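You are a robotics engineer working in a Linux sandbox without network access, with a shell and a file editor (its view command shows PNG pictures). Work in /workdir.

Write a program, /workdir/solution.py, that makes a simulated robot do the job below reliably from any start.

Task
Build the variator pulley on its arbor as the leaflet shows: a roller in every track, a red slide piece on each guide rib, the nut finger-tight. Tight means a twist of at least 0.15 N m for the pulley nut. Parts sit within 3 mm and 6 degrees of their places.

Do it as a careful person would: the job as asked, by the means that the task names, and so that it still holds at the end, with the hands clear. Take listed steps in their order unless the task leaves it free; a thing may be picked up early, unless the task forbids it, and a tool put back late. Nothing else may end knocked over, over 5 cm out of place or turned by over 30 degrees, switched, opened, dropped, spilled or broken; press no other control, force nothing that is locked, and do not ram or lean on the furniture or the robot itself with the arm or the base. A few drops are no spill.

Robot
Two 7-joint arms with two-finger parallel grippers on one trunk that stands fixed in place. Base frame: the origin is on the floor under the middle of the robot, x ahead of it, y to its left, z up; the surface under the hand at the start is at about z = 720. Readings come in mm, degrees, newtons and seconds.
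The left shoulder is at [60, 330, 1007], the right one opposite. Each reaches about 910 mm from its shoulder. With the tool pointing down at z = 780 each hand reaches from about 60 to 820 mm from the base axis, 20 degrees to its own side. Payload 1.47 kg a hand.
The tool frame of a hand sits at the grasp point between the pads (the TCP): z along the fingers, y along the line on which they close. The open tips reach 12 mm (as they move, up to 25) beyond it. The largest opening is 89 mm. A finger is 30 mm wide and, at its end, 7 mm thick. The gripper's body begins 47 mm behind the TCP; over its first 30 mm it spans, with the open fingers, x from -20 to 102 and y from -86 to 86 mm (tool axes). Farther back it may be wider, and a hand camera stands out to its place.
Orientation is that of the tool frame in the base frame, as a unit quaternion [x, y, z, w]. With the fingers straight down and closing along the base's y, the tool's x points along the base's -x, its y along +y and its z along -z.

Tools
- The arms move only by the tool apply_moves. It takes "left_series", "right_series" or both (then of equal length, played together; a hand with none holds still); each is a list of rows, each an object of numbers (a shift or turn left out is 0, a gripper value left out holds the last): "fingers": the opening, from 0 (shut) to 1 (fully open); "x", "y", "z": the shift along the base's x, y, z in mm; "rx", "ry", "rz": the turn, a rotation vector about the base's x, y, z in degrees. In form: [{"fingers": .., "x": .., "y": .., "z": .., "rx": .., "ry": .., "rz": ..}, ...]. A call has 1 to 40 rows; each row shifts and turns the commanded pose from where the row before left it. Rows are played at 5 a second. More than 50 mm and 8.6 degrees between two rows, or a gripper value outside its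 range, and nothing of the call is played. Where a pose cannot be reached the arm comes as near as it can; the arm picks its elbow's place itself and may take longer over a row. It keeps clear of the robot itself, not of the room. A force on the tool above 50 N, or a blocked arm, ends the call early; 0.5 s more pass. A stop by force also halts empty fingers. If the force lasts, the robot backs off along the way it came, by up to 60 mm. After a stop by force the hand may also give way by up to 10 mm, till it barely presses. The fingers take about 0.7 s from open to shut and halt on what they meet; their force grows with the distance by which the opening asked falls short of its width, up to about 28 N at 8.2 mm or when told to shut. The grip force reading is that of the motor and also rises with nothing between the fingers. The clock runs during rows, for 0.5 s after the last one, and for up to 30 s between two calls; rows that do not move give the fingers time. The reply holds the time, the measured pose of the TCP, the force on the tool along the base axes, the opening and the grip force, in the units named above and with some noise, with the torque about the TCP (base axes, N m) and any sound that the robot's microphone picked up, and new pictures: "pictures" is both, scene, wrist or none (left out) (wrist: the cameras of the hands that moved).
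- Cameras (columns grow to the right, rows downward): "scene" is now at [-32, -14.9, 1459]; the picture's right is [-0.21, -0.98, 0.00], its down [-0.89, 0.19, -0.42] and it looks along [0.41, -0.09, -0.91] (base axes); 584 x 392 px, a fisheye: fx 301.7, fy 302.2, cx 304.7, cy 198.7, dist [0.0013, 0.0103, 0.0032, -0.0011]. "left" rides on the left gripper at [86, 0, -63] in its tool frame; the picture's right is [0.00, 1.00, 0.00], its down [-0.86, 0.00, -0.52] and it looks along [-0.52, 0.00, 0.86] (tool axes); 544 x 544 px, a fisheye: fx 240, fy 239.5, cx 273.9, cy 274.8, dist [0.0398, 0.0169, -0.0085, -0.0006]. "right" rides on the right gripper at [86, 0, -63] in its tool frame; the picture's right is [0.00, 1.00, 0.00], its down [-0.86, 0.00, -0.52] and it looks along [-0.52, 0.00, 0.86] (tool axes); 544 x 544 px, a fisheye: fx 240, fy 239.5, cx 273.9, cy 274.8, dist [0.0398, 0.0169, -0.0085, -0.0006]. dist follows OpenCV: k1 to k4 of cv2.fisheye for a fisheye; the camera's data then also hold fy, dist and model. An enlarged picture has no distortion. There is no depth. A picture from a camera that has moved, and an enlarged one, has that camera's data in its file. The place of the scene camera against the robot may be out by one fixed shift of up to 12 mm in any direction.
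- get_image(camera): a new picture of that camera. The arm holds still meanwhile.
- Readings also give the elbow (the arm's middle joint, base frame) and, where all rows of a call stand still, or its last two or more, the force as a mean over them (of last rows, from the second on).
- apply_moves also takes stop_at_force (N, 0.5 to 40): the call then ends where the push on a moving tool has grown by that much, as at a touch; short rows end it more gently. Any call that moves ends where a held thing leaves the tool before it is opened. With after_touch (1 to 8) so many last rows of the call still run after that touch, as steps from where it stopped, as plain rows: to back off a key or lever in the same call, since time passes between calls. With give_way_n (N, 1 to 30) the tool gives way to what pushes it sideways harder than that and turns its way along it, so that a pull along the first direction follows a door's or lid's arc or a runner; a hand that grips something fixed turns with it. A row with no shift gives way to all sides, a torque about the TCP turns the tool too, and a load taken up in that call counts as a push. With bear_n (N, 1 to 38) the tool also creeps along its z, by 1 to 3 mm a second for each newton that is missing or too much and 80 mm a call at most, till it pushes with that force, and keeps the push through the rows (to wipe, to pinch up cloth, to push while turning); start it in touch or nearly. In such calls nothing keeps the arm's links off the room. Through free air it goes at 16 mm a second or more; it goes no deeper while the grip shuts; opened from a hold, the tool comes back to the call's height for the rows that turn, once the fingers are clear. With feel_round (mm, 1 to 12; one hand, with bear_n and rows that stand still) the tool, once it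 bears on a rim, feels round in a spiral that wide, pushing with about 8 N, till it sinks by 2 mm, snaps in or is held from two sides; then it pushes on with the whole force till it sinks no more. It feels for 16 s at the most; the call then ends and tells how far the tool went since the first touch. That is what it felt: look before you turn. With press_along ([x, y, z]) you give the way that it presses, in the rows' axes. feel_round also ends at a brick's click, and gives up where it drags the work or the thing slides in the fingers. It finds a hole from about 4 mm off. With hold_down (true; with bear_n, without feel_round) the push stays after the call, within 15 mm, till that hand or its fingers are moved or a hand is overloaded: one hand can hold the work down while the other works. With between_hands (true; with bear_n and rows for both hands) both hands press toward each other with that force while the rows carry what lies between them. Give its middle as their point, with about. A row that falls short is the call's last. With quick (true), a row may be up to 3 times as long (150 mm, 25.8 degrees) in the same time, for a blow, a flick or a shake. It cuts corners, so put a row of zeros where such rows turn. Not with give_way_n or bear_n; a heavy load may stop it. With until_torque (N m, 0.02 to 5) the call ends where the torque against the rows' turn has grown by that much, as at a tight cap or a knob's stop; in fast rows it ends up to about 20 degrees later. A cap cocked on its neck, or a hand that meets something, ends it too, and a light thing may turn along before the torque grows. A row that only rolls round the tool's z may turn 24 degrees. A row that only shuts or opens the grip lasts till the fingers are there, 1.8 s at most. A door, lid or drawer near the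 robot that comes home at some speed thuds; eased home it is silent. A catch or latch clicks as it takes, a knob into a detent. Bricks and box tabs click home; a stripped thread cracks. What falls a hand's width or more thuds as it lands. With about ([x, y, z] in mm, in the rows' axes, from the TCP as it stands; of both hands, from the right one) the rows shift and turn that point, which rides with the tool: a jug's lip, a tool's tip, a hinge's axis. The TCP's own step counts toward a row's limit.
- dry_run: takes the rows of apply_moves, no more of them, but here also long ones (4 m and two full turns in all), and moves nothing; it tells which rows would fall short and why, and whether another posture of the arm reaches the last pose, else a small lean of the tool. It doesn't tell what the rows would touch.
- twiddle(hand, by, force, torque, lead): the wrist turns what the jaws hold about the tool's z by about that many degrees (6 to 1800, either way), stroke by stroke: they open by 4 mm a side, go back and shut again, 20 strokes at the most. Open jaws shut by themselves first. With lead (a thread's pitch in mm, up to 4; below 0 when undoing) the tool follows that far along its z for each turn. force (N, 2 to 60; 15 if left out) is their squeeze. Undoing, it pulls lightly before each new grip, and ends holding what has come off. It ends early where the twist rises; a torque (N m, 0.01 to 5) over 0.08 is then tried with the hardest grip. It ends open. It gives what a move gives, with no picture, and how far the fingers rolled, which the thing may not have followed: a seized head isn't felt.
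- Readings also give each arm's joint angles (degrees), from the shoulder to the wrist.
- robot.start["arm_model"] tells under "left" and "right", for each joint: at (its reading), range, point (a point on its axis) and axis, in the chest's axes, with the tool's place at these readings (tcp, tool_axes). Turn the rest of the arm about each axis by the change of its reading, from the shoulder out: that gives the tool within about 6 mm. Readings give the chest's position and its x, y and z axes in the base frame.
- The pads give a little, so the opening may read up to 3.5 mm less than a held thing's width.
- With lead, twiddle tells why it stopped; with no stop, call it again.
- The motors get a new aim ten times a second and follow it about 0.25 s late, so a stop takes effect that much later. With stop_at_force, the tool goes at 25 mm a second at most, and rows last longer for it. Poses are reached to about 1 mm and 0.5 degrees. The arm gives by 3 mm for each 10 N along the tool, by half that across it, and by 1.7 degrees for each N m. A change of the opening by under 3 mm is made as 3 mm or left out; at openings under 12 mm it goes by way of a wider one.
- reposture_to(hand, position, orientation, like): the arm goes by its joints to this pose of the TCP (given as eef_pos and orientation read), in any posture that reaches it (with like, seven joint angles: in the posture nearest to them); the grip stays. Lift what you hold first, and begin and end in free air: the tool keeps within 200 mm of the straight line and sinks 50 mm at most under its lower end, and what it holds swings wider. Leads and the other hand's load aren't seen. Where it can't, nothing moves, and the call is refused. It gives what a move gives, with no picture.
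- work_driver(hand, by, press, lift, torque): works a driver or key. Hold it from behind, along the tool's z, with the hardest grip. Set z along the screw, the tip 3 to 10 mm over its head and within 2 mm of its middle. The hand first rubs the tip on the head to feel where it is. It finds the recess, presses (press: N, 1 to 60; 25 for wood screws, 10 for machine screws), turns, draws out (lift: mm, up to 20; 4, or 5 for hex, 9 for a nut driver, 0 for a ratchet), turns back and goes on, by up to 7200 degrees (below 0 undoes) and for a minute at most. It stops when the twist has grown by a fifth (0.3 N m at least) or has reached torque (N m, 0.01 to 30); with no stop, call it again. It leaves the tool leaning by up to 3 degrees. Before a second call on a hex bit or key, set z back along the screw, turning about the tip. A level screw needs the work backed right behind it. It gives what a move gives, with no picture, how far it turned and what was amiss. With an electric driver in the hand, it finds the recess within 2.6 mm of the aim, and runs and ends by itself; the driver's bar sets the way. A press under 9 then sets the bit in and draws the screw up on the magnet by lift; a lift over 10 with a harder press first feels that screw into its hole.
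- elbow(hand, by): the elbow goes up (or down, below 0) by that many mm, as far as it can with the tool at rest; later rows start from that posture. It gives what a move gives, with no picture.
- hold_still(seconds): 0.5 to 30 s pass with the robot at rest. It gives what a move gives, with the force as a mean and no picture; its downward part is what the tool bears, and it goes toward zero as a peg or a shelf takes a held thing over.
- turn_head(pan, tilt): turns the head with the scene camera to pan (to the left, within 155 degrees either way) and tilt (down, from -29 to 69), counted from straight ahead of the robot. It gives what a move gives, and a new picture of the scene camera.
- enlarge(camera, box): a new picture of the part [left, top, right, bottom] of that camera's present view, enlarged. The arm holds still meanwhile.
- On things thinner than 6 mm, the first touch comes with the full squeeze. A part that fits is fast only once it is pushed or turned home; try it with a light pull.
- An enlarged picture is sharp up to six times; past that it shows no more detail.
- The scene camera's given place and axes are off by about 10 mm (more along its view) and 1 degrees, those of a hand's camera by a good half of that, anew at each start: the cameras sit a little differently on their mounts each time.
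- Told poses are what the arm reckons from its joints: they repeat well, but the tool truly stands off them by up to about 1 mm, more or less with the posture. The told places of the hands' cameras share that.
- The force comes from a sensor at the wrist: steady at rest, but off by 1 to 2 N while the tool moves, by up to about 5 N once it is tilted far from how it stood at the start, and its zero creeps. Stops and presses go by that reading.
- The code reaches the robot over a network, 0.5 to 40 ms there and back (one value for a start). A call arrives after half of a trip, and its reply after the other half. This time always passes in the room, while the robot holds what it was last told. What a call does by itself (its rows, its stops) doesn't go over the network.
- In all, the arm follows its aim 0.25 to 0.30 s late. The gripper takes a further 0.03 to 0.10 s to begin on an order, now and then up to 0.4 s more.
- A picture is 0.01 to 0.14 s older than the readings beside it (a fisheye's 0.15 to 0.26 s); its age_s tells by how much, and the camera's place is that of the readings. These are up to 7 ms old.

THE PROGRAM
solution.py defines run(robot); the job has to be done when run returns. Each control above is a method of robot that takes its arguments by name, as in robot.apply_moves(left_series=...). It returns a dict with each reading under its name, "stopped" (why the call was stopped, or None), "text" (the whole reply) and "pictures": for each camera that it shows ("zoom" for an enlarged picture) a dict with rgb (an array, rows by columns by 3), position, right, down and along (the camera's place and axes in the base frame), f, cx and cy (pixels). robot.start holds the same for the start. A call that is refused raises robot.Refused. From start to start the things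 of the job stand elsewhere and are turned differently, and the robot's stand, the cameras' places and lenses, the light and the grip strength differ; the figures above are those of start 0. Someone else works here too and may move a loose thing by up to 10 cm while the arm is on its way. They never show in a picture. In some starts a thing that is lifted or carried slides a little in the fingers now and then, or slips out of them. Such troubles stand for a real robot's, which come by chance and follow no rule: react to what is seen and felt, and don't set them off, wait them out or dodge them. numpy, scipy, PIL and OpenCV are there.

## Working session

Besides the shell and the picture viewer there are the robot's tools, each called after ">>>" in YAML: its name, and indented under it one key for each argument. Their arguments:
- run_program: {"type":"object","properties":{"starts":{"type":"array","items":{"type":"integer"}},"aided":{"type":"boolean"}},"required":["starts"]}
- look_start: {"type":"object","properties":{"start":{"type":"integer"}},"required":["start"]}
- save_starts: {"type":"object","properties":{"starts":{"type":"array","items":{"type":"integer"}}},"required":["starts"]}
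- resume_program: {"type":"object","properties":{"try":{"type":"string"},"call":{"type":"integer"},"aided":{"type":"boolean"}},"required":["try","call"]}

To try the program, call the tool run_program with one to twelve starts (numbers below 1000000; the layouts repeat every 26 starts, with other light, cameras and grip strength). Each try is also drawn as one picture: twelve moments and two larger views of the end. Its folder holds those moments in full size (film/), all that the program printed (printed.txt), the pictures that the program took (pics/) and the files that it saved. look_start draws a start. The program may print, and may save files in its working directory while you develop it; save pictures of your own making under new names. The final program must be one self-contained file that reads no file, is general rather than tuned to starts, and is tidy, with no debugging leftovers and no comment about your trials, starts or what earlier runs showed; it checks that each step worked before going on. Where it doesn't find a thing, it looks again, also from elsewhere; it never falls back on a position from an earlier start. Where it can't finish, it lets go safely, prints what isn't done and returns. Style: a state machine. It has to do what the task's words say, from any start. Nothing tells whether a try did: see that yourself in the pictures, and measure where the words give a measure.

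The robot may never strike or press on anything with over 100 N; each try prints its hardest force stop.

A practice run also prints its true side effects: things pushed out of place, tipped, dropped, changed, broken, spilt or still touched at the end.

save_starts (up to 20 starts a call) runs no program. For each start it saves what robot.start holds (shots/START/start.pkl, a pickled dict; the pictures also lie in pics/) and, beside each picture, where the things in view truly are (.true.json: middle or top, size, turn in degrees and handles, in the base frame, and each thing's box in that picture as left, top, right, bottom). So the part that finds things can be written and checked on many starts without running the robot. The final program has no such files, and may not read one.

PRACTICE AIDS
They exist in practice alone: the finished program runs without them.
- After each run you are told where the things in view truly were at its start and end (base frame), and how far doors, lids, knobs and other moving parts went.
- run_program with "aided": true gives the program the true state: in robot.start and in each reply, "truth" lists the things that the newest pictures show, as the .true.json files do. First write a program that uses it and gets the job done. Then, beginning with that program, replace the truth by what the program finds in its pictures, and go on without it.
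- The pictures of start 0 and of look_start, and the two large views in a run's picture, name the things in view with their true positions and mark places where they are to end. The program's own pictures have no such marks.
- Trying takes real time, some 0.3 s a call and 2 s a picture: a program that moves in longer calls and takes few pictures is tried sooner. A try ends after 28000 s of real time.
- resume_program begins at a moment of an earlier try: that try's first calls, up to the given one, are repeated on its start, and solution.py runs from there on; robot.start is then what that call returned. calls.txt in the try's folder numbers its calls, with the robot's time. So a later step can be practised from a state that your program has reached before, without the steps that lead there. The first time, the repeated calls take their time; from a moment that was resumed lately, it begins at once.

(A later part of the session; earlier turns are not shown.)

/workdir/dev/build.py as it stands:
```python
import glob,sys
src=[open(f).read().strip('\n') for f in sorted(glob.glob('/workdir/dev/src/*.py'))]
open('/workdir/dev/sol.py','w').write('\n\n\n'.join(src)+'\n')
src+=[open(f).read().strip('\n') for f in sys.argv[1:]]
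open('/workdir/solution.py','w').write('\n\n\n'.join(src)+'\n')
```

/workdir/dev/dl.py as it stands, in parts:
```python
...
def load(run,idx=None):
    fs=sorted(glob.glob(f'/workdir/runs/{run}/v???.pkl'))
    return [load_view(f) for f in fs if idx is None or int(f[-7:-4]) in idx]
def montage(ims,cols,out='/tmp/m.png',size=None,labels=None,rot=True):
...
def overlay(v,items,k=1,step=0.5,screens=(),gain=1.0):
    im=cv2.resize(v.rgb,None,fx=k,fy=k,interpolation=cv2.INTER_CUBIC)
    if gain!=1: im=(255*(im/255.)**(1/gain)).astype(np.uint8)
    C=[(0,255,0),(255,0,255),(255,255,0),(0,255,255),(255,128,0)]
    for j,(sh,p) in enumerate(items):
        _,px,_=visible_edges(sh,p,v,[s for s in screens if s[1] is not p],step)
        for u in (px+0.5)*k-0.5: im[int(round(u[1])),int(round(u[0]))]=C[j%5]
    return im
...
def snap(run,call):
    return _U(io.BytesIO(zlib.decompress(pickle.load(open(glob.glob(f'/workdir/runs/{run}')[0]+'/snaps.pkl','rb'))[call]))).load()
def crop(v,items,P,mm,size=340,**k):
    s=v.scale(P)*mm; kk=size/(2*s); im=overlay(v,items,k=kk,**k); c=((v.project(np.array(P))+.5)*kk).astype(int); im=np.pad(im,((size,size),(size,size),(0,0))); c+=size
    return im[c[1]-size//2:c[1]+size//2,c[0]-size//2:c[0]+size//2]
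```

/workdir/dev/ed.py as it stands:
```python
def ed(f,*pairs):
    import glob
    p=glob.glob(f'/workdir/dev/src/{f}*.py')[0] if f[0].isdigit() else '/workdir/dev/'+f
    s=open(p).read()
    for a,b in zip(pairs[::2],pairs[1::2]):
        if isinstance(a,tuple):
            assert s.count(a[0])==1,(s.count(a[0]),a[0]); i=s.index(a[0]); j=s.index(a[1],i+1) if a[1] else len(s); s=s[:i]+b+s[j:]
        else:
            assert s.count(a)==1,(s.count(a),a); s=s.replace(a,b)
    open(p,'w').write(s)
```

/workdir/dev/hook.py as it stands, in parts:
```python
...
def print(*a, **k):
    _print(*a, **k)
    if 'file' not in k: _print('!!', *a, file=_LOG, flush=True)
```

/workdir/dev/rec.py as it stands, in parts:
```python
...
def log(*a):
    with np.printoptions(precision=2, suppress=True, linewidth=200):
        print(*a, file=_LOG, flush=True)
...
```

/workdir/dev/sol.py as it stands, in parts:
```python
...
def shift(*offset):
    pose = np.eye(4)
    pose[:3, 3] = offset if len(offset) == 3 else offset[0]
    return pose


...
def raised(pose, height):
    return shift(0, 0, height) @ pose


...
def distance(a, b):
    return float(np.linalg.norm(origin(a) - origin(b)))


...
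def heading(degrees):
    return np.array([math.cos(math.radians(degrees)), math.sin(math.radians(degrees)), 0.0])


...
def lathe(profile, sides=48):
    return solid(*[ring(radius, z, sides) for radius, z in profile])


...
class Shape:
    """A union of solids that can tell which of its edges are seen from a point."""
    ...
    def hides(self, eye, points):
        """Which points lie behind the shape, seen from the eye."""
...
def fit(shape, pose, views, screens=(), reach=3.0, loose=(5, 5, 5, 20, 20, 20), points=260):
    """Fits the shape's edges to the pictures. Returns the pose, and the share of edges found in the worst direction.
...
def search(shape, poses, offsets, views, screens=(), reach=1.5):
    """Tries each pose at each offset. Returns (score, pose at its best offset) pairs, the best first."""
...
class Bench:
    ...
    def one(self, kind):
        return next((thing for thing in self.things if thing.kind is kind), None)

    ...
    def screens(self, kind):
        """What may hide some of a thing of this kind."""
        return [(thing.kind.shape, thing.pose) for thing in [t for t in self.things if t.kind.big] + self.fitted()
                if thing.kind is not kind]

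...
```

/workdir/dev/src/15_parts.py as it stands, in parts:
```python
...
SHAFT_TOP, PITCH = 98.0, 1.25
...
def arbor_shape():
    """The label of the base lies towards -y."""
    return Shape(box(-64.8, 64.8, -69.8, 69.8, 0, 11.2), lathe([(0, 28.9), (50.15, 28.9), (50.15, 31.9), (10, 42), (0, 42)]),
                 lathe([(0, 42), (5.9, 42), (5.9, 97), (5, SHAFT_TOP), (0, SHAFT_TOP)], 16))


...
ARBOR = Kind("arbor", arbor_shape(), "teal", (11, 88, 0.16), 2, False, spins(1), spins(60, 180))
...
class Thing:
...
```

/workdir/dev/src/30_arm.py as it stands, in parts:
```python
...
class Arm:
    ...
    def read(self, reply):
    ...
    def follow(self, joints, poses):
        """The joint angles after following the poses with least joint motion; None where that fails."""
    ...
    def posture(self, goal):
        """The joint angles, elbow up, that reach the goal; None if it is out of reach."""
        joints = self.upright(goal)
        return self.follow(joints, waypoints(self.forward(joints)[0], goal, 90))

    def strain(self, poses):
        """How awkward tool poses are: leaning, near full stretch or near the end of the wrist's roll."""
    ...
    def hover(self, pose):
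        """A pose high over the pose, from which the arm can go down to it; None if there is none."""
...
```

```bash
cd /workdir; for s in 0 22 24; do echo == $s; c=$(grep -m1 '== TIGHTEN' runs/025_start$s/log.txt | sed 's/.*call \([0-9]*\).*/\1/'); dev/lg 025_start$s $c 2000 | grep -v '^track\|^misfit' | cut -c1-150 | head -24; grep -B1 twiddle runs/025_start$s/moves.txt | cut -c1-420; done; dev/lg 025_start12 100 400 | grep -n -A22 'CHECK sliding' | cut -c1-160
```

```text
== 0

== TIGHTEN nut 14 call 604 clock 855.7 v119 v120
sight nut [692.5 -101.1 809.8] tilt 0.9 yaw 92.2 d[-0.09 0.03 7.84] r[0.1 0.9 0.0] score 0.65
sight nut [692.7 -101.1 809.7] tilt 0.7 yaw 91.8 d[-0.08 -0.02 7.76] r[-0.3 0.4 -0.3] score 0.56
== CHECK nut 14 call 626 clock 1017.0 v123 v124
sight nut [692.4 -101.4 802.0] tilt 0.6 yaw 78.2 d[0.09 0.16 0.05] r[0.7 0.3 -14.1] score 0.61
== WITHDRAW None call 633 clock 1023.7
!! built 15
621 877.1 apply_moves right {'rows': 1, 'sum': [0.0, 0.0, 0.0, 0.0, 0.0, 0.0], 'f': [0.0]} -> [692.8, -101.2, 838.7] [-0.4, -0.3, 0.8] [0.09, -0.06, 0.0] 18.9 28.4 [13.8, 48.9, 9.9, 66.8, -8.2, 65.0, -128.1] 
622 939.0 twiddle right {'hand': 'right', 'by': 1440, 'torque': 0.25, 'lead': 1.25} -> [692.8, -100.9, 834.3] [-0.3, -0.4, 0.4] [0.07, -0.06, 0.0] 29.2 0.1 [36.2, 51.8, -27.5, 66.9, 23.9, 66.4, 167.1] fingers rolled: 1210.0 | strokes: 7
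623 1013.2 twiddle right {'hand': 'right', 'by': 1200, 'torque': 0.25, 'lead': 1.25} -> [692.4, -101.1, 831.0] [-0.1, -0.4, 0.2] [0.09, -0.01, -0.01] 29.2 0.1 [16.4, 49.5, 5.6, 66.4, -4.6, 64.8, 5.3] fingers rolled: 943.0 | strokes: 8 | stopped: the twist at the wrist rose to the torque asked for
== 22

== TIGHTEN nut 14 call 564 clock 817.7 v120 v121
sight nut [660.4 133.1 808.2] tilt 0.5 yaw -79.1 d[0.09 0.03 7.45] r[-0.3 -0.2 0.1] score 0.70
sight nut [660.6 133.5 808.6] tilt 0.5 yaw -78.6 d[0.13 -0.07 7.47] r[-0.1 -0.4 0.5] score 0.53
Traceback (most recent call last):
File "solution.py", line 1953, in run
job.step()
~~~~~~~~^^
File "solution.py", line 1488, in step
self.state = getattr(self, state.name.lower())()
~~~~~~~~~~~~~~~~~~~~~~~~~~~~~~~~~^^
File "solution.py", line 1622, in tighten
self.let_go(40)
~~~~~~~~~~~^^^^
File "solution.py", line 1799, in let_go
self.rise()
~~~~~~~~~^^
File "solution.py", line 1794, in rise
arm.go(high)
~~~~~~^^^^^^
File "solution.py", line 1029, in go
stop = self.play([row for a, b in zip((self.aim, *goals), goals) for row in waypoints(a, b, step)], opening)
~~~~~~~~~^^^^^^^^^^^^
File "solution.py", line 870, in waypoints
581 845.7 apply_moves left {'rows': 1, 'sum': [0.0, 0.0, 0.0, 0.0, 0.0, 0.0], 'f': [0.0]} -> [660.4, 133.6, 838.1] [-2.0, 1.4, -0.1] [-0.01, 0.0, 0.02] 18.8 27.2 [19.7, 38.9, -2.2, 83.4, 1.8, 57.7, -121.6] 
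582 914.0 twiddle left {'hand': 'left', 'by': 1440, 'torque': 0.25, 'lead': 1.25} -> [661.1, 133.4, 833.4] [-0.1, -0.1, -0.5] [0.03, 0.01, 0.01] 29.0 0.1 [-3.1, 42.7, 29.1, 83.5, -23.3, 59.2, -147.1] fingers rolled: 1120.0 | strokes: 7
583 973.4 twiddle left {'hand': 'left', 'by': 1200, 'torque': 0.25, 'lead': 1.25} -> [660.8, 133.4, 830.6] [0.0, -0.3, -0.4] [0.07, 0.03, 0.02] 29.0 0.1 [-7.5, 45.2, 35.8, 82.8, -28.8, 60.9, -164.5] fingers rolled: 920.0 | strokes: 6
== 24

== TIGHTEN nut 14 call 595 clock 905.0 v126 v127
sight nut [615.4 209.8 807.2] tilt 0.3 yaw 115.3 d[0.07 -0.17 7.58] r[0.2 -0.1 -0.1] score 0.70
sight nut [615.3 209.9 807.1] tilt 0.5 yaw 115.6 d[0.17 -0.03 7.78] r[0.5 -0.3 0.2] score 0.57
!! tighten: the nut has not come tight
== RECOVER nut 14 call 617 clock 1057.1
== TIGHTEN nut 14 call 618 clock 1058.1 v130 v131
sight nut [614.9 210.0 800.8] tilt 1.1 yaw 118.5 d[0.27 0.37 1.06] r[1.0 -0.3 3.1] score 0.57
== CHECK nut 14 call 634 clock 1098.1 v132 v133
sight nut [615.0 209.9 801.1] tilt 1.0 yaw 119.2 d[0.09 0.25 1.28] r[1.1 -0.1 3.8] score 0.46
== WITHDRAW None call 641 clock 1105.4
!! built 15
612 927.2 apply_moves left {'rows': 1, 'sum': [0.0, 0.0, 0.0, 0.0, 0.0, 0.0], 'f': [0.0]} -> [615.3, 208.8, 836.0] [0.1, -1.9, 0.3] [-0.15, 0.03, -0.02] 18.9 27.7 [17.8, 27.2, -6.2, 103.1, 3.5, 49.9, 5.5] 
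613 987.7 twiddle left {'hand': 'left', 'by': 1440, 'torque': 0.25, 'lead': 1.25} -> [615.7, 208.4, 836.5] [-0.1, 0.8, -0.2] [-0.13, 0.0, 0.0] 29.0 0.1 [-19.8, 33.5, 38.1, 101.2, -25.5, 54.6, -175.4] fingers rolled: 1100.0 | strokes: 7
614 1054.0 twiddle left {'hand': 'left', 'by': 1200, 'torque': 0.25, 'lead': 1.25} -> [615.8, 207.7, 841.4] [-0.5, 0.7, 0.4] [-0.12, -0.01, 0.0] 0.0 22.4 [7.5, 27.0, 5.8, 102.2, -3.8, 51.1, -3.2] fingers rolled: 747.0 | strokes: 6 | stopped: the grip shut on nothing
--
629 1073.3 apply_moves left {'rows': 1, 'sum': [0.0, 0.0, 0.0, 0.0, 0.0, 0.0], 'f': [0.0]} -> [615.8, 210.0, 829.8] [-0.3, 0.7, 0.0] [-0.12, -0.01, -0.01] 19.2 27.7 [17.4, 27.9, -5.9, 103.1, 3.6, 49.3, 68.2] 
630 1084.1 twiddle left {'hand': 'left', 'by': -120, 'torque': 0.25, 'lead': -1.25} -> [615.7, 210.0, 829.9] [-0.2, 0.5, -0.2] [-0.08, -0.02, 0.0] 29.0 0.1 [17.8, 27.9, -6.4, 103.0, 4.0, 49.4, 71.1] fingers rolled: -1.0 | strokes: 2 | stopped: the twist at the wrist rose to the torque asked for
631 1095.2 twiddle left {'hand': 'left', 'by': 1440, 'torque': 0.25, 'lead': 1.25} -> [615.8, 210.1, 829.9] [-0.1, 0.7, 0.0] [-0.11, -0.02, 0.0] 29.0 0.0 [17.3, 27.9, -5.8, 102.9, 3.6, 49.5, 67.5] fingers rolled: 1.0 | strokes: 2 | stopped: the twist at the wrist rose to the torque asked for
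37:== CHECK sliding pulley 2 call 162 clock 250.3 v40 v41
38-track arbor [683.9 -77.7 719.8] tilt 0.1 yaw -15.9 d[0.16 -0.64 0.38] r[-0.0 0.1 -0.0] score 0.29 v42 v43 v44 v45 v46 v47 v48 v49 v50
39-locate arbor [670. -69. 731.] [684.3 -78.1 719.2] tilt 0.1 yaw 164.2 score 0.27 v51 v52 v53 v54 v55 v56 v57 v58 v59 v60 v61 v62 v63 v64 v65 v66 v67 v68 v69 v
40-!! check: no arbor is to be found
41-== RECOVER sliding pulley 2 call 312 clock 461.5
42-!! built 2
```

```bash
cd /workdir; ls runs/025_start24 | grep -v '^v[0-9]'; for s in 0 11 22 24; do echo $s; grep 'sight \(washer\|ramp\|steel\|sliding\)' runs/025_start$s/log.txt | cut -c1-130; done; grep 'track arbor' runs/025_start24/log.txt | tail -8; dev/py <<'E'
a=load('025_start24',[132,133]);b=load('025_start0',[123,124])
montage([crop(v,[],[615,209.9,807],28,400) for v in a]+[crop(v,[],[692.4,-101.4,808],28,400) for v in b],4)
E
```

```text
calls.txt
film
film.png
log.txt
moves.txt
pics
printed.txt
snaps.pkl
solution.py
0
   sight washer [693.3 -100.7 762.3] tilt 4.3 yaw 90.1 d[0.06 -0.44 -0.51] r[-1.8 -3.6 -2.2] score 0.97
   sight steel sleeve [693.2 -101.3 779.2] tilt 0.4 yaw 93.1 d[-0.07 -0.54 0.24] r[0.5 0.4 1.0] score 0.52
   sight sliding pulley [693.0 -101.2 764.5] tilt 0.2 yaw -177.8 d[-0.38 0.36 -0.17] r[0.3 -0.0 0.0] score 0.66
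   sight ramp plate [693.3 -102.0 788.7] tilt 0.8 yaw -179.3 d[-0.40 1.32 0.27] r[-0.4 0.5 1.0] score 0.55
   sight washer [693.0 -101.5 801.3] tilt 1.5 yaw 87.6 d[-0.16 -0.22 0.28] r[1.4 -1.0 -4.5] score 1.05
11
   sight washer [635.5 165.5 760.9] tilt 3.0 yaw 64.6 d[0.62 -0.42 -0.63] r[1.7 2.6 -3.2] score 0.91
   sight steel sleeve [635.8 165.3 777.2] tilt 0.5 yaw 57.0 d[0.16 -0.55 -0.27] r[-0.1 0.6 -10.9] score 0.45
   sight sliding pulley [635.3 164.7 762.8] tilt 0.4 yaw 157.8 d[-0.45 0.19 -0.05] r[0.3 0.2 -0.2] score 0.54
   sight ramp plate [635.2 165.1 788.3] tilt 1.9 yaw 157.3 d[-0.41 -0.09 0.58] r[-1.4 -1.3 0.4] score 0.61
   sight washer [634.6 164.8 799.7] tilt 1.8 yaw 67.2 d[-0.49 -0.17 0.17] r[-0.3 -1.6 -0.7] score 0.92
22
   sight washer [661.5 133.4 761.6] tilt 0.5 yaw -80.1 d[0.22 0.46 -0.59] r[-0.7 0.3 -1.1] score 0.97
   sight steel sleeve [661.2 133.6 778.0] tilt 0.1 yaw -111.1 d[0.02 0.29 -0.37] r[-0.3 -0.0 -32.2] score 0.48
   sight sliding pulley [659.0 133.8 762.6] tilt 0.2 yaw 10.9 d[-0.85 0.62 -0.17] r[0.1 0.1 -0.2] score 0.63
   sight ramp plate [659.6 133.5 787.7] tilt 0.1 yaw 12.3 d[-0.04 0.06 0.04] r[0.2 -0.2 -0.1] score 0.77
   sight washer [659.9 133.4 800.0] tilt 0.6 yaw -81.7 d[0.12 -0.05 -0.01] r[0.5 -0.1 -2.8] score 0.92
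24
   sight washer [615.2 210.6 759.9] tilt 4.0 yaw 116.0 d[0.60 -0.21 -0.28] r[4.3 0.7 0.7] score 1.01
   sight steel sleeve [615.6 211.6 778.3] tilt 0.2 yaw 118.1 d[0.56 -0.70 -0.33] r[0.1 -0.0 2.2] score 0.45
   sight sliding pulley [615.2 210.0 761.3] tilt 0.3 yaw -154.6 d[-0.04 -0.33 0.04] r[-0.1 0.1 0.0] score 0.50
   sight ramp plate [615.8 210.4 787.2] tilt 1.2 yaw -154.8 d[-0.26 -0.27 0.62] r[-1.0 -0.1 -0.4] score 0.65
   sight washer [615.9 210.0 799.1] tilt 4.3 yaw 114.9 d[-0.17 -0.54 0.54] r[3.5 -2.4 -0.4] score 0.95
   track arbor [615.1 210.3 718.7] tilt 0.3 yaw 115.4 d[-0.01 0.00 -0.01] r[-0.1 -0.3 -0.0] score 0.65
   track arbor [615.4 210.4 718.6] tilt 0.4 yaw 115.4 d[0.04 -0.33 -0.10] r[-0.2 -0.4 -0.0] score 0.56
   track arbor [615.6 209.6 718.4] tilt 0.3 yaw 115.3 d[-0.80 0.19 -0.21] r[-0.3 -0.0 -0.0] score 0.74
   track arbor [615.5 209.7 718.6] tilt 0.3 yaw 115.3 d[0.03 0.01 0.19] r[-0.3 -0.1 -0.0] score 0.68
   track arbor [615.6 210.0 718.6] tilt 0.3 yaw 115.4 d[0.24 -0.17 -0.00] r[-0.3 -0.1 0.1] score 0.58
   track arbor [615.6 210.1 718.4] tilt 0.3 yaw 115.5 d[0.12 -0.03 -0.22] r[-0.2 -0.1 0.1] score 0.52
   track arbor [615.3 210.5 718.7] tilt 0.4 yaw 115.4 d[0.48 0.04 0.34] r[-0.1 -0.4 -0.0] score 0.49
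   track arbor [615.3 210.4 718.8] tilt 0.3 yaw 115.4 d[-0.10 0.09 0.11] r[-0.2 -0.2 -0.0] score 0.51
```

View /tmp/m.png

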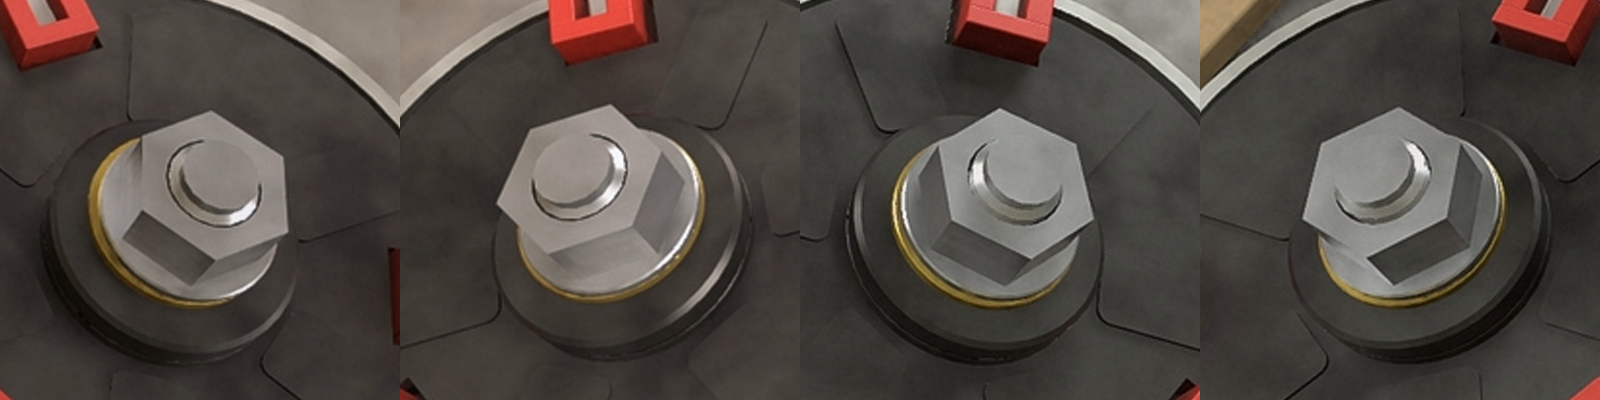

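```bash
cd /workdir; sed -n 45,99p dev/src/10_mesh.py; for s in 0 2 11 12 18 22 24; do echo $s $(grep 'track arbor' runs/025_start$s/log.txt | sed 's/.*score //' | sort -n | head -8 | tr '\n' ' ') '| pulley' $(grep 'track sliding' runs/025_start$s/log.txt | sed 's/.*score //' | sort -n | head -6 | tr '\n' ' '); done; dev/lg 025_start5 80 200 | grep -A8 'plan right steel' | head -12; grep -n -m1 REFUSED runs/025_start5/moves.txt
```

```text
        areas = np.cross(self.faces[:, 1] - self.faces[:, 0], self.faces[:, 2] - self.faces[:, 0])
        self.normals, self.areas = unit(areas), np.linalg.norm(areas, axis=1)
        self.corners = np.unique(self.faces.reshape(-1, 3).round(4), axis=0)
        self.middle = Z * (self.corners.min(0) + self.corners.max(0)) / 2
        self.radius = float(np.linalg.norm(self.corners - self.middle, axis=1).max())
        ends, sides, first = [], [], 0
        for faces in solids:
            unmatched = {}
            for i, face in enumerate(faces.round(4).tolist()):
                for k in range(3):
                    a, b = tuple(face[k - 1]), tuple(face[k])
                    if (b, a) in unmatched:
                        ends.append((a, b))
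                        sides.append((first + i, unmatched.pop((b, a))))
                    else:
                        unmatched[a, b] = first + i
            first += len(faces)
        self.ends, self.sides = np.array(ends), np.array(sides)
        self.sharp = (self.normals[self.sides[:, 0]] * self.normals[self.sides[:, 1]]).sum(1) < 0.85

    def facing(self, eye):
        return ((eye - self.faces[:, 0]) * self.normals).sum(1) > 1e-3

    def hides(self, eye, points):
        """Which points lie behind the shape, seen from the eye."""
        rays = points - eye
        far = np.linalg.norm(rays, axis=1)
        hidden = np.zeros(len(points), bool)
        near = np.linalg.norm(np.cross(rays, self.middle - eye), axis=1) < self.radius * far
        if near.any():
            dual = np.linalg.inv(self.faces[self.facing(eye)] - eye).astype(np.float32)
            a, b, c = (rays[near].astype(np.float32) @ dual[:, :, k].T for k in range(3))
            hidden[near] = ((a >= 0) & (b >= 0) & (c >= 0) & (a + b + c > 1 + 0.25 / far[near, None])).any(1)
        return hidden

    def specks(self, eye, count=200):
        """Points strewn evenly over what the eye sees of the shape."""
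        chance = np.random.default_rng(0)
        shares = self.areas * np.maximum(((eye - self.faces[:, 0]) * self.normals).sum(1), 0)
        faces = chance.choice(self.faces, count, p=shares / shares.sum())
        points = (chance.dirichlet(np.ones(3), count)[..., None] * faces).sum(1)
        return points[~self.hides(eye, points)]

    def edges(self, eye, step):
        """Points about a step apart on the visible creases and contours, and their directions."""
        front = self.facing(eye)[self.sides]
        ends = self.ends[(front[:, 0] != front[:, 1]) | (self.sharp & front[:, 0])]
        span = ends[:, 1] - ends[:, 0]
        length = np.linalg.norm(span, axis=1)
        total = np.cumsum(length)
        marks = np.arange(step / 2, total[-1], step)
        which = np.searchsorted(total, marks)
        points = ends[which, 1] - span[which] * ((total[which] - marks) / length[which])[:, None]
        seen = ~self.hides(eye, points)
        return points[seen], unit(span[which])[seen]
0 0.36 0.41 0.42 0.47 0.48 0.50 0.51 0.51 | pulley 0.16 0.49 0.55 0.58 0.59 0.60
2 0.39 0.45 0.50 0.50 0.51 0.51 0.51 0.51 | pulley 0.58 0.58 0.61 0.64 0.65 0.65
11 0.31 0.33 0.35 0.35 0.36 0.36 0.37 0.37 | pulley 0.27 0.44 0.44 0.46 0.46 0.49
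12 0.29 0.49 0.49 0.53 0.53 0.54 0.54 0.54 | pulley
18 0.33 0.36 0.36 0.38 0.38 0.45 0.46 0.48 | pulley 0.50 0.51 0.51 0.52 0.53 0.54
22 0.38 0.40 0.42 0.47 0.47 0.48 0.49 0.49 | pulley 0.33 0.51 0.62 0.64 0.64 0.64
24 0.26 0.33 0.36 0.39 0.43 0.45 0.46 0.46 | pulley 0.24 0.43 0.50 0.51 0.55 0.58
plan right steel sleeve w 20 seat pick [477.5 -376.3 750.3] spin -13 lean 34@-13 put [668.1 -148.5 790.9] spin -139 lean 52@41 part in tool [-2.24 0. 23.61]
== PICK steel sleeve 1 call 103 clock 153.5
== AIM steel sleeve 1 call 109 clock 191.5
!! aim: the right arm could not change its posture: it found no way there; nothing moved
== RECOVER steel sleeve 1 call 111 clock 191.5
put True [676.9 -116.2 791.0] spin 108 lean 53@-72
== AIM steel sleeve 1 call 111 clock 191.5
!! aim: the right arm could not change its posture: it found no way there; nothing moved
== RECOVER steel sleeve 1 call 113 clock 191.5
--
plan right steel sleeve w 20 seat pick [466.9 -374.7 750.4] spin -12 lean 30@-12 put [668.4 -148.3 799.7] spin -139 lean 60@41 part in tool [ 8.66 0. 27.79]
== PICK steel sleeve 1 call 126 clock 210.8
110:110 reposture_to REFUSED it found no way there; nothing moved
```

```bash
cd /workdir; sed -n 36,46p dev/src/10_mesh.py; python3 dev/build.py; dev/py <<'E'
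import re
ims=[]
for s in (11,24,18,0):
    L=open(f'/workdir/runs/025_start{s}/log.txt').read().split('\n')
    best=[]
    for i,l in enumerate(L):
        if l.startswith('=='): c=int(re.search(r'call (\d+)',l)[1]); st=l
        if l.strip().startswith('view'): vn=int(l.split()[1])
        if 'track arbor' in l: best.append((float(l.split()[-1]),c,vn,st))
    for sc,c,vn,st in sorted(best)[:2]:
        print(s,sc,vn,st)
        j=snap(f'025_start{s}',c); v=load(f'025_start{s}',[vn])[0]
        a=j.bench.one(ARBOR)
        p,sc=fit(ARBOR.shape,a.pose,[v],j.bench.screens(ARBOR),4.0,(5,5,1,.3,.3,5),700)
        ims.append(overlay(v,[(ARBOR.shape,p)],screens=j.bench.screens(ARBOR),step=1.5))
montage(ims,4,size=420)
E
```

```text
    """Copies of a solid, evenly spaced about z."""
    return [place(turn((start + 360 * i / count) * Z), faces) for i in range(count)]


class Shape:
    """A union of solids that can tell which of its edges are seen from a point."""

    def __init__(self, *solids):
        self.faces = np.concatenate(solids)
        areas = np.cross(self.faces[:, 1] - self.faces[:, 0], self.faces[:, 2] - self.faces[:, 0])
        self.normals, self.areas = unit(areas), np.linalg.norm(areas, axis=1)
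11 0.31 44 == CHECK sliding pulley 2 call 168 clock 288.7 real 387
11 0.33 59 == AIM roller 5 call 245 clock 389.2 real 497
24 0.26 45 == CHECK sliding pulley 2 call 175 clock 332.9 real 447
24 0.33 52 == CHECK sliding pulley 2 call 175 clock 332.9 real 447
18 0.33 48 == CHECK sliding pulley 2 call 217 clock 353.8 real 426
18 0.36 69 == AIM roller 4 call 355 clock 533.8 real 652
0 0.36 40 == CHECK sliding pulley 2 call 171 clock 251.8 real 307
0 0.41 106 == AIM ramp plate 12 call 522 clock 735.8 real 886
```

View /tmp/m.png

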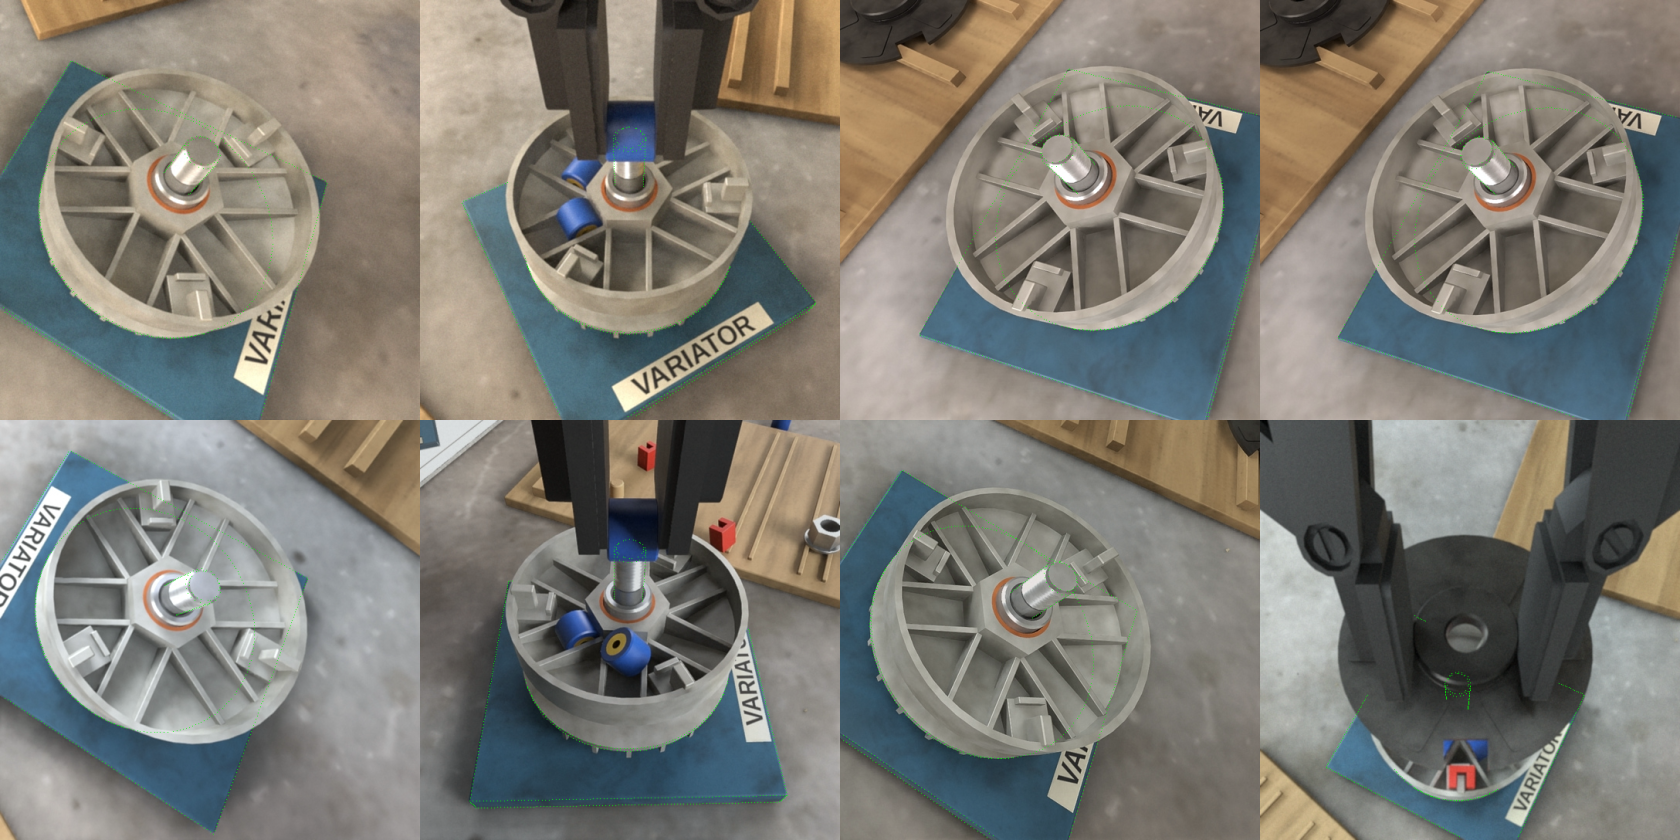

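```bash
cd /workdir/dev; cp -r src src_ctx4; python3 - <<'E'
from ed import ed
ed('10','''    """A union of solids that can tell which of its edges are seen from a point."""

    def __init__(self, *solids):
        self.faces = np.concatenate(solids)
''','''    """A union of solids that can tell which of its edges are seen from a point. Covers are what may lie on it."""

    def __init__(self, *solids, covers=()):
        self.faces, self.covers = np.concatenate(solids), covers
''','''    def specks(self''','''    def shows(self, eye, points):
        return ~np.any([shape.hides(eye, points) for shape in (self, *self.covers)], 0)

    def specks(self''','return points[~self.hides(eye, points)]','return points[self.shows(eye, points)]',
'seen = ~self.hides(eye, points)','seen = self.shows(eye, points)')
ed('15','''(5, SHAFT_TOP), (0, SHAFT_TOP)], 16))''','''(5, SHAFT_TOP), (0, SHAFT_TOP)], 16),
                 covers=[Shape(lathe([(0, 52), (50.1, 52), (50.1, 70), (0, 70)]))])''')
E
cd ..; python3 dev/build.py; dev/py <<'E'
import re
rng=np.random.default_rng(0)
for s in (11,24,18,12,2):
    L=open(f'/workdir/runs/025_start{s}/log.txt').read().split('\n')
    rec={}
    for i,l in enumerate(L):
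        if l.startswith('=='): c=int(re.search(r'call (\d+)',l)[1]); st=l; vn=[]
        if l.strip().startswith('view'): vn.append(int(l.split()[1]))
        if 'track arbor' in l and c not in rec: rec[c]=(float(l.split()[-1]),list(vn),st)
    good=[];bad=[];dd=[]
    for c,(sc0,vn,st) in rec.items():
        j=snap(f'025_start{s}',c); vs=load(f'025_start{s}',vn)
        for v in vs: v.load=Thing(j.carry.thing.kind,j.carry.in_hand) if j.holding else None
        a=j.bench.one(ARBOR); p0=a.pose
        p,sc=fit(ARBOR.shape,a.pose,vs,j.bench.screens(ARBOR),4.0,(5,5,1,.3,.3,5),700); good.append((round(sc,2),sc0))
        for k in range(3):
            a.pose=shift(rng.uniform(8,60)*heading(rng.uniform(0,360)))@p0
            q,sc=fit(ARBOR.shape,a.pose,vs,j.bench.screens(ARBOR),4.0,(5,5,1,.3,.3,5),700)
            if distance(p,q)>2: bad.append((round(sc,2),round(distance(p,q))))
    print(s,sorted(good)[:5],sorted(bad)[-6:])
E
```

```text
11 [(0.33, 0.33), (0.34, 0.35), (0.36, 0.36), (0.38, 0.38), (0.4, 0.57)] [(0.09, 24), (0.09, 38), (0.09, 48), (0.12, 10), (0.14, 51), (0.14, 51)]
24 [(0.36, 0.36), (0.39, 0.26), (0.43, 0.43), (0.44, 0.54), (0.45, 0.53)] [(0.11, 4), (0.13, 24), (0.14, 10), (0.15, 15), (0.16, 14), (0.22, 42)]
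18 [(0.35, 0.36), (0.36, 0.38), (0.39, 0.5), (0.44, 0.45), (0.46, 0.61)] [(0.06, 22), (0.06, 43), (0.06, 45), (0.06, 61), (0.08, 13), (0.08, 19)]
12 [(0.4, 0.29), (0.53, 0.49), (0.53, 0.54), (0.54, 0.53), (0.6, 0.64)] [(0.04, 38), (0.04, 50), (0.05, 18), (0.05, 19), (0.06, 9), (0.06, 34)]
2 [(0.49, 0.66), (0.5, 0.5), (0.51, 0.5), (0.52, 0.51), (0.53, 0.51)] [(0.08, 43), (0.08, 52), (0.09, 12), (0.09, 32), (0.1, 47), (0.22, 14)]
```

```bash
cd /workdir; dev/mv 025_start5 103 112 J | cut -c1-260; dev/mv 025_start5 126 134 J | cut -c1-260; dev/py <<'E'
j=snap('025_start5',103);a=j.arm;c=j.carry
h=a.hover(c.pick);q=a.posture(h);print(q, a.follow(q,[raised(c.pick,25),c.pick]), a.strain(h),a.strain(c.pick)); print(a.limits.T)
E
```

```text
104 182.0 reposture_to right  -> [478.0,-376.2,880.2] [0.8,-1.0,-0.1] [0.12,0.07,0.07] 88.9 0.0 [-25.9,-13.8,18.9,163.6,-11.1,-4.7,18.0]
105 184.3 right {rows=3,sum=[0.0,0.0,-105.7,-0.0,-0.0,-0.0],f=[25.0]} -> [478.4,-376.7,774.3] [0.5,-0.6,0.0] [0.08,0.07,0.06] 25.0 0.1 [-138.9,-22.0,130.9,161.3,-18.8,-31.7,31.0]
106 186.6 right {saf=4,rows=9,sum=[-0.3,0.1,-24.0,0.0,-0.0,0.0],f=[]} -> [478.3,-376.5,750.1] [0.5,-1.1,0.1] [0.14,0.07,0.09] 25.0 0.1 [-142.9,-29.6,135.2,159.6,-19.7,-37.4,34.8]
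107 188.4 right {rows=1,sum=[0.0,0.0,0.0,0.0,0.0,0.0],f=[0.0]} -> [477.4,-376.3,750.3] [0.7,-1.1,0.3] [0.11,0.03,0.08] 19.5 26.8 [-142.8,-29.6,135.1,159.7,-19.7,-37.5,34.7]
108 189.5 right {rows=3,sum=[0.0,0.0,25.0,0.0,0.0,0.0],f=[]} -> [477.4,-376.2,774.7] [0.6,-0.9,-0.6] [0.11,0.05,0.06] 19.5 27.1 [-138.1,-22.1,130.0,161.5,-19.4,-31.7,31.6]
109 191.5 right {rows=3,sum=[0.0,-0.0,104.9,0.0,-0.1,0.0],f=[]} -> [477.5,-375.7,879.6] [0.7,-0.9,-0.1] [0.1,0.12,0.06] 19.5 26.3 [-101.1,11.7,114.5,146.4,102.2,-23.8,-86.9]
110 reposture_to REFUSED it found no way there; nothing moved
111 reposture_to REFUSED it found no way there; nothing moved
112 reposture_to REFUSED it found no way there; nothing moved
127 229.2 reposture_to right  -> [466.9,-375.2,880.1] [0.5,-0.9,0.2] [0.12,0.07,0.07] 88.5 0.0 [-13.2,-15.8,5.0,163.0,-15.8,2.7,20.0]
128 231.3 right {rows=3,sum=[0.0,0.0,-105.6,-0.0,-0.0,-0.0],f=[25.0]} -> [466.9,-375.0,774.4] [0.5,-1.1,0.5] [0.15,0.1,0.09] 24.6 0.0 [-138.7,-17.6,129.6,162.1,-21.4,-25.9,30.1]
129 233.4 right {saf=4,rows=8,sum=[-0.0,0.1,-24.0,0.1,0.1,0.0],f=[]} -> [466.8,-374.6,750.7] [0.4,-0.8,0.4] [0.12,0.08,0.07] 24.6 0.0 [-143.6,-24.8,134.6,160.3,-23.5,-31.0,34.3]
130 234.4 right {rows=1,sum=[0.0,0.0,0.0,0.0,0.0,0.0],f=[0.0]} -> [466.7,-374.7,750.8] [0.4,-0.9,0.5] [0.1,0.07,0.06] 19.5 27.1 [-143.6,-24.8,134.6,160.4,-23.4,-31.0,34.3]
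131 235.6 right {rows=3,sum=[0.0,0.0,25.0,0.0,0.0,0.0],f=[]} -> [466.2,-375.0,775.4] [0.4,-0.7,-0.2] [0.1,0.07,0.05] 19.5 26.7 [-137.9,-16.9,128.5,162.0,-22.2,-24.7,30.6]
132 237.5 right {rows=3,sum=[0.2,0.1,104.6,0.0,-0.1,0.0],f=[]} -> [466.9,-375.0,880.4] [0.7,-0.8,-0.3] [0.09,0.11,0.05] 19.5 27.2 [-100.3,-33.0,74.1,143.6,-104.5,-36.5,111.6]
133 reposture_to REFUSED it found no way there; nothing moved
134 reposture_to REFUSED it found no way there; nothing moved
[-25.57 -13.65  16.18 163.16 -21.1   -4.29  25.49] [-23.32  24.81  25.41 159.17  25.3  -39.16 -15.48] 1.7004078895510482 1.7004078895510482
[[-175. -116. -175.   -3. -175.  -95. -175.]
 [ 175.  118.  175.  181.  175.  178.  175.]]
```

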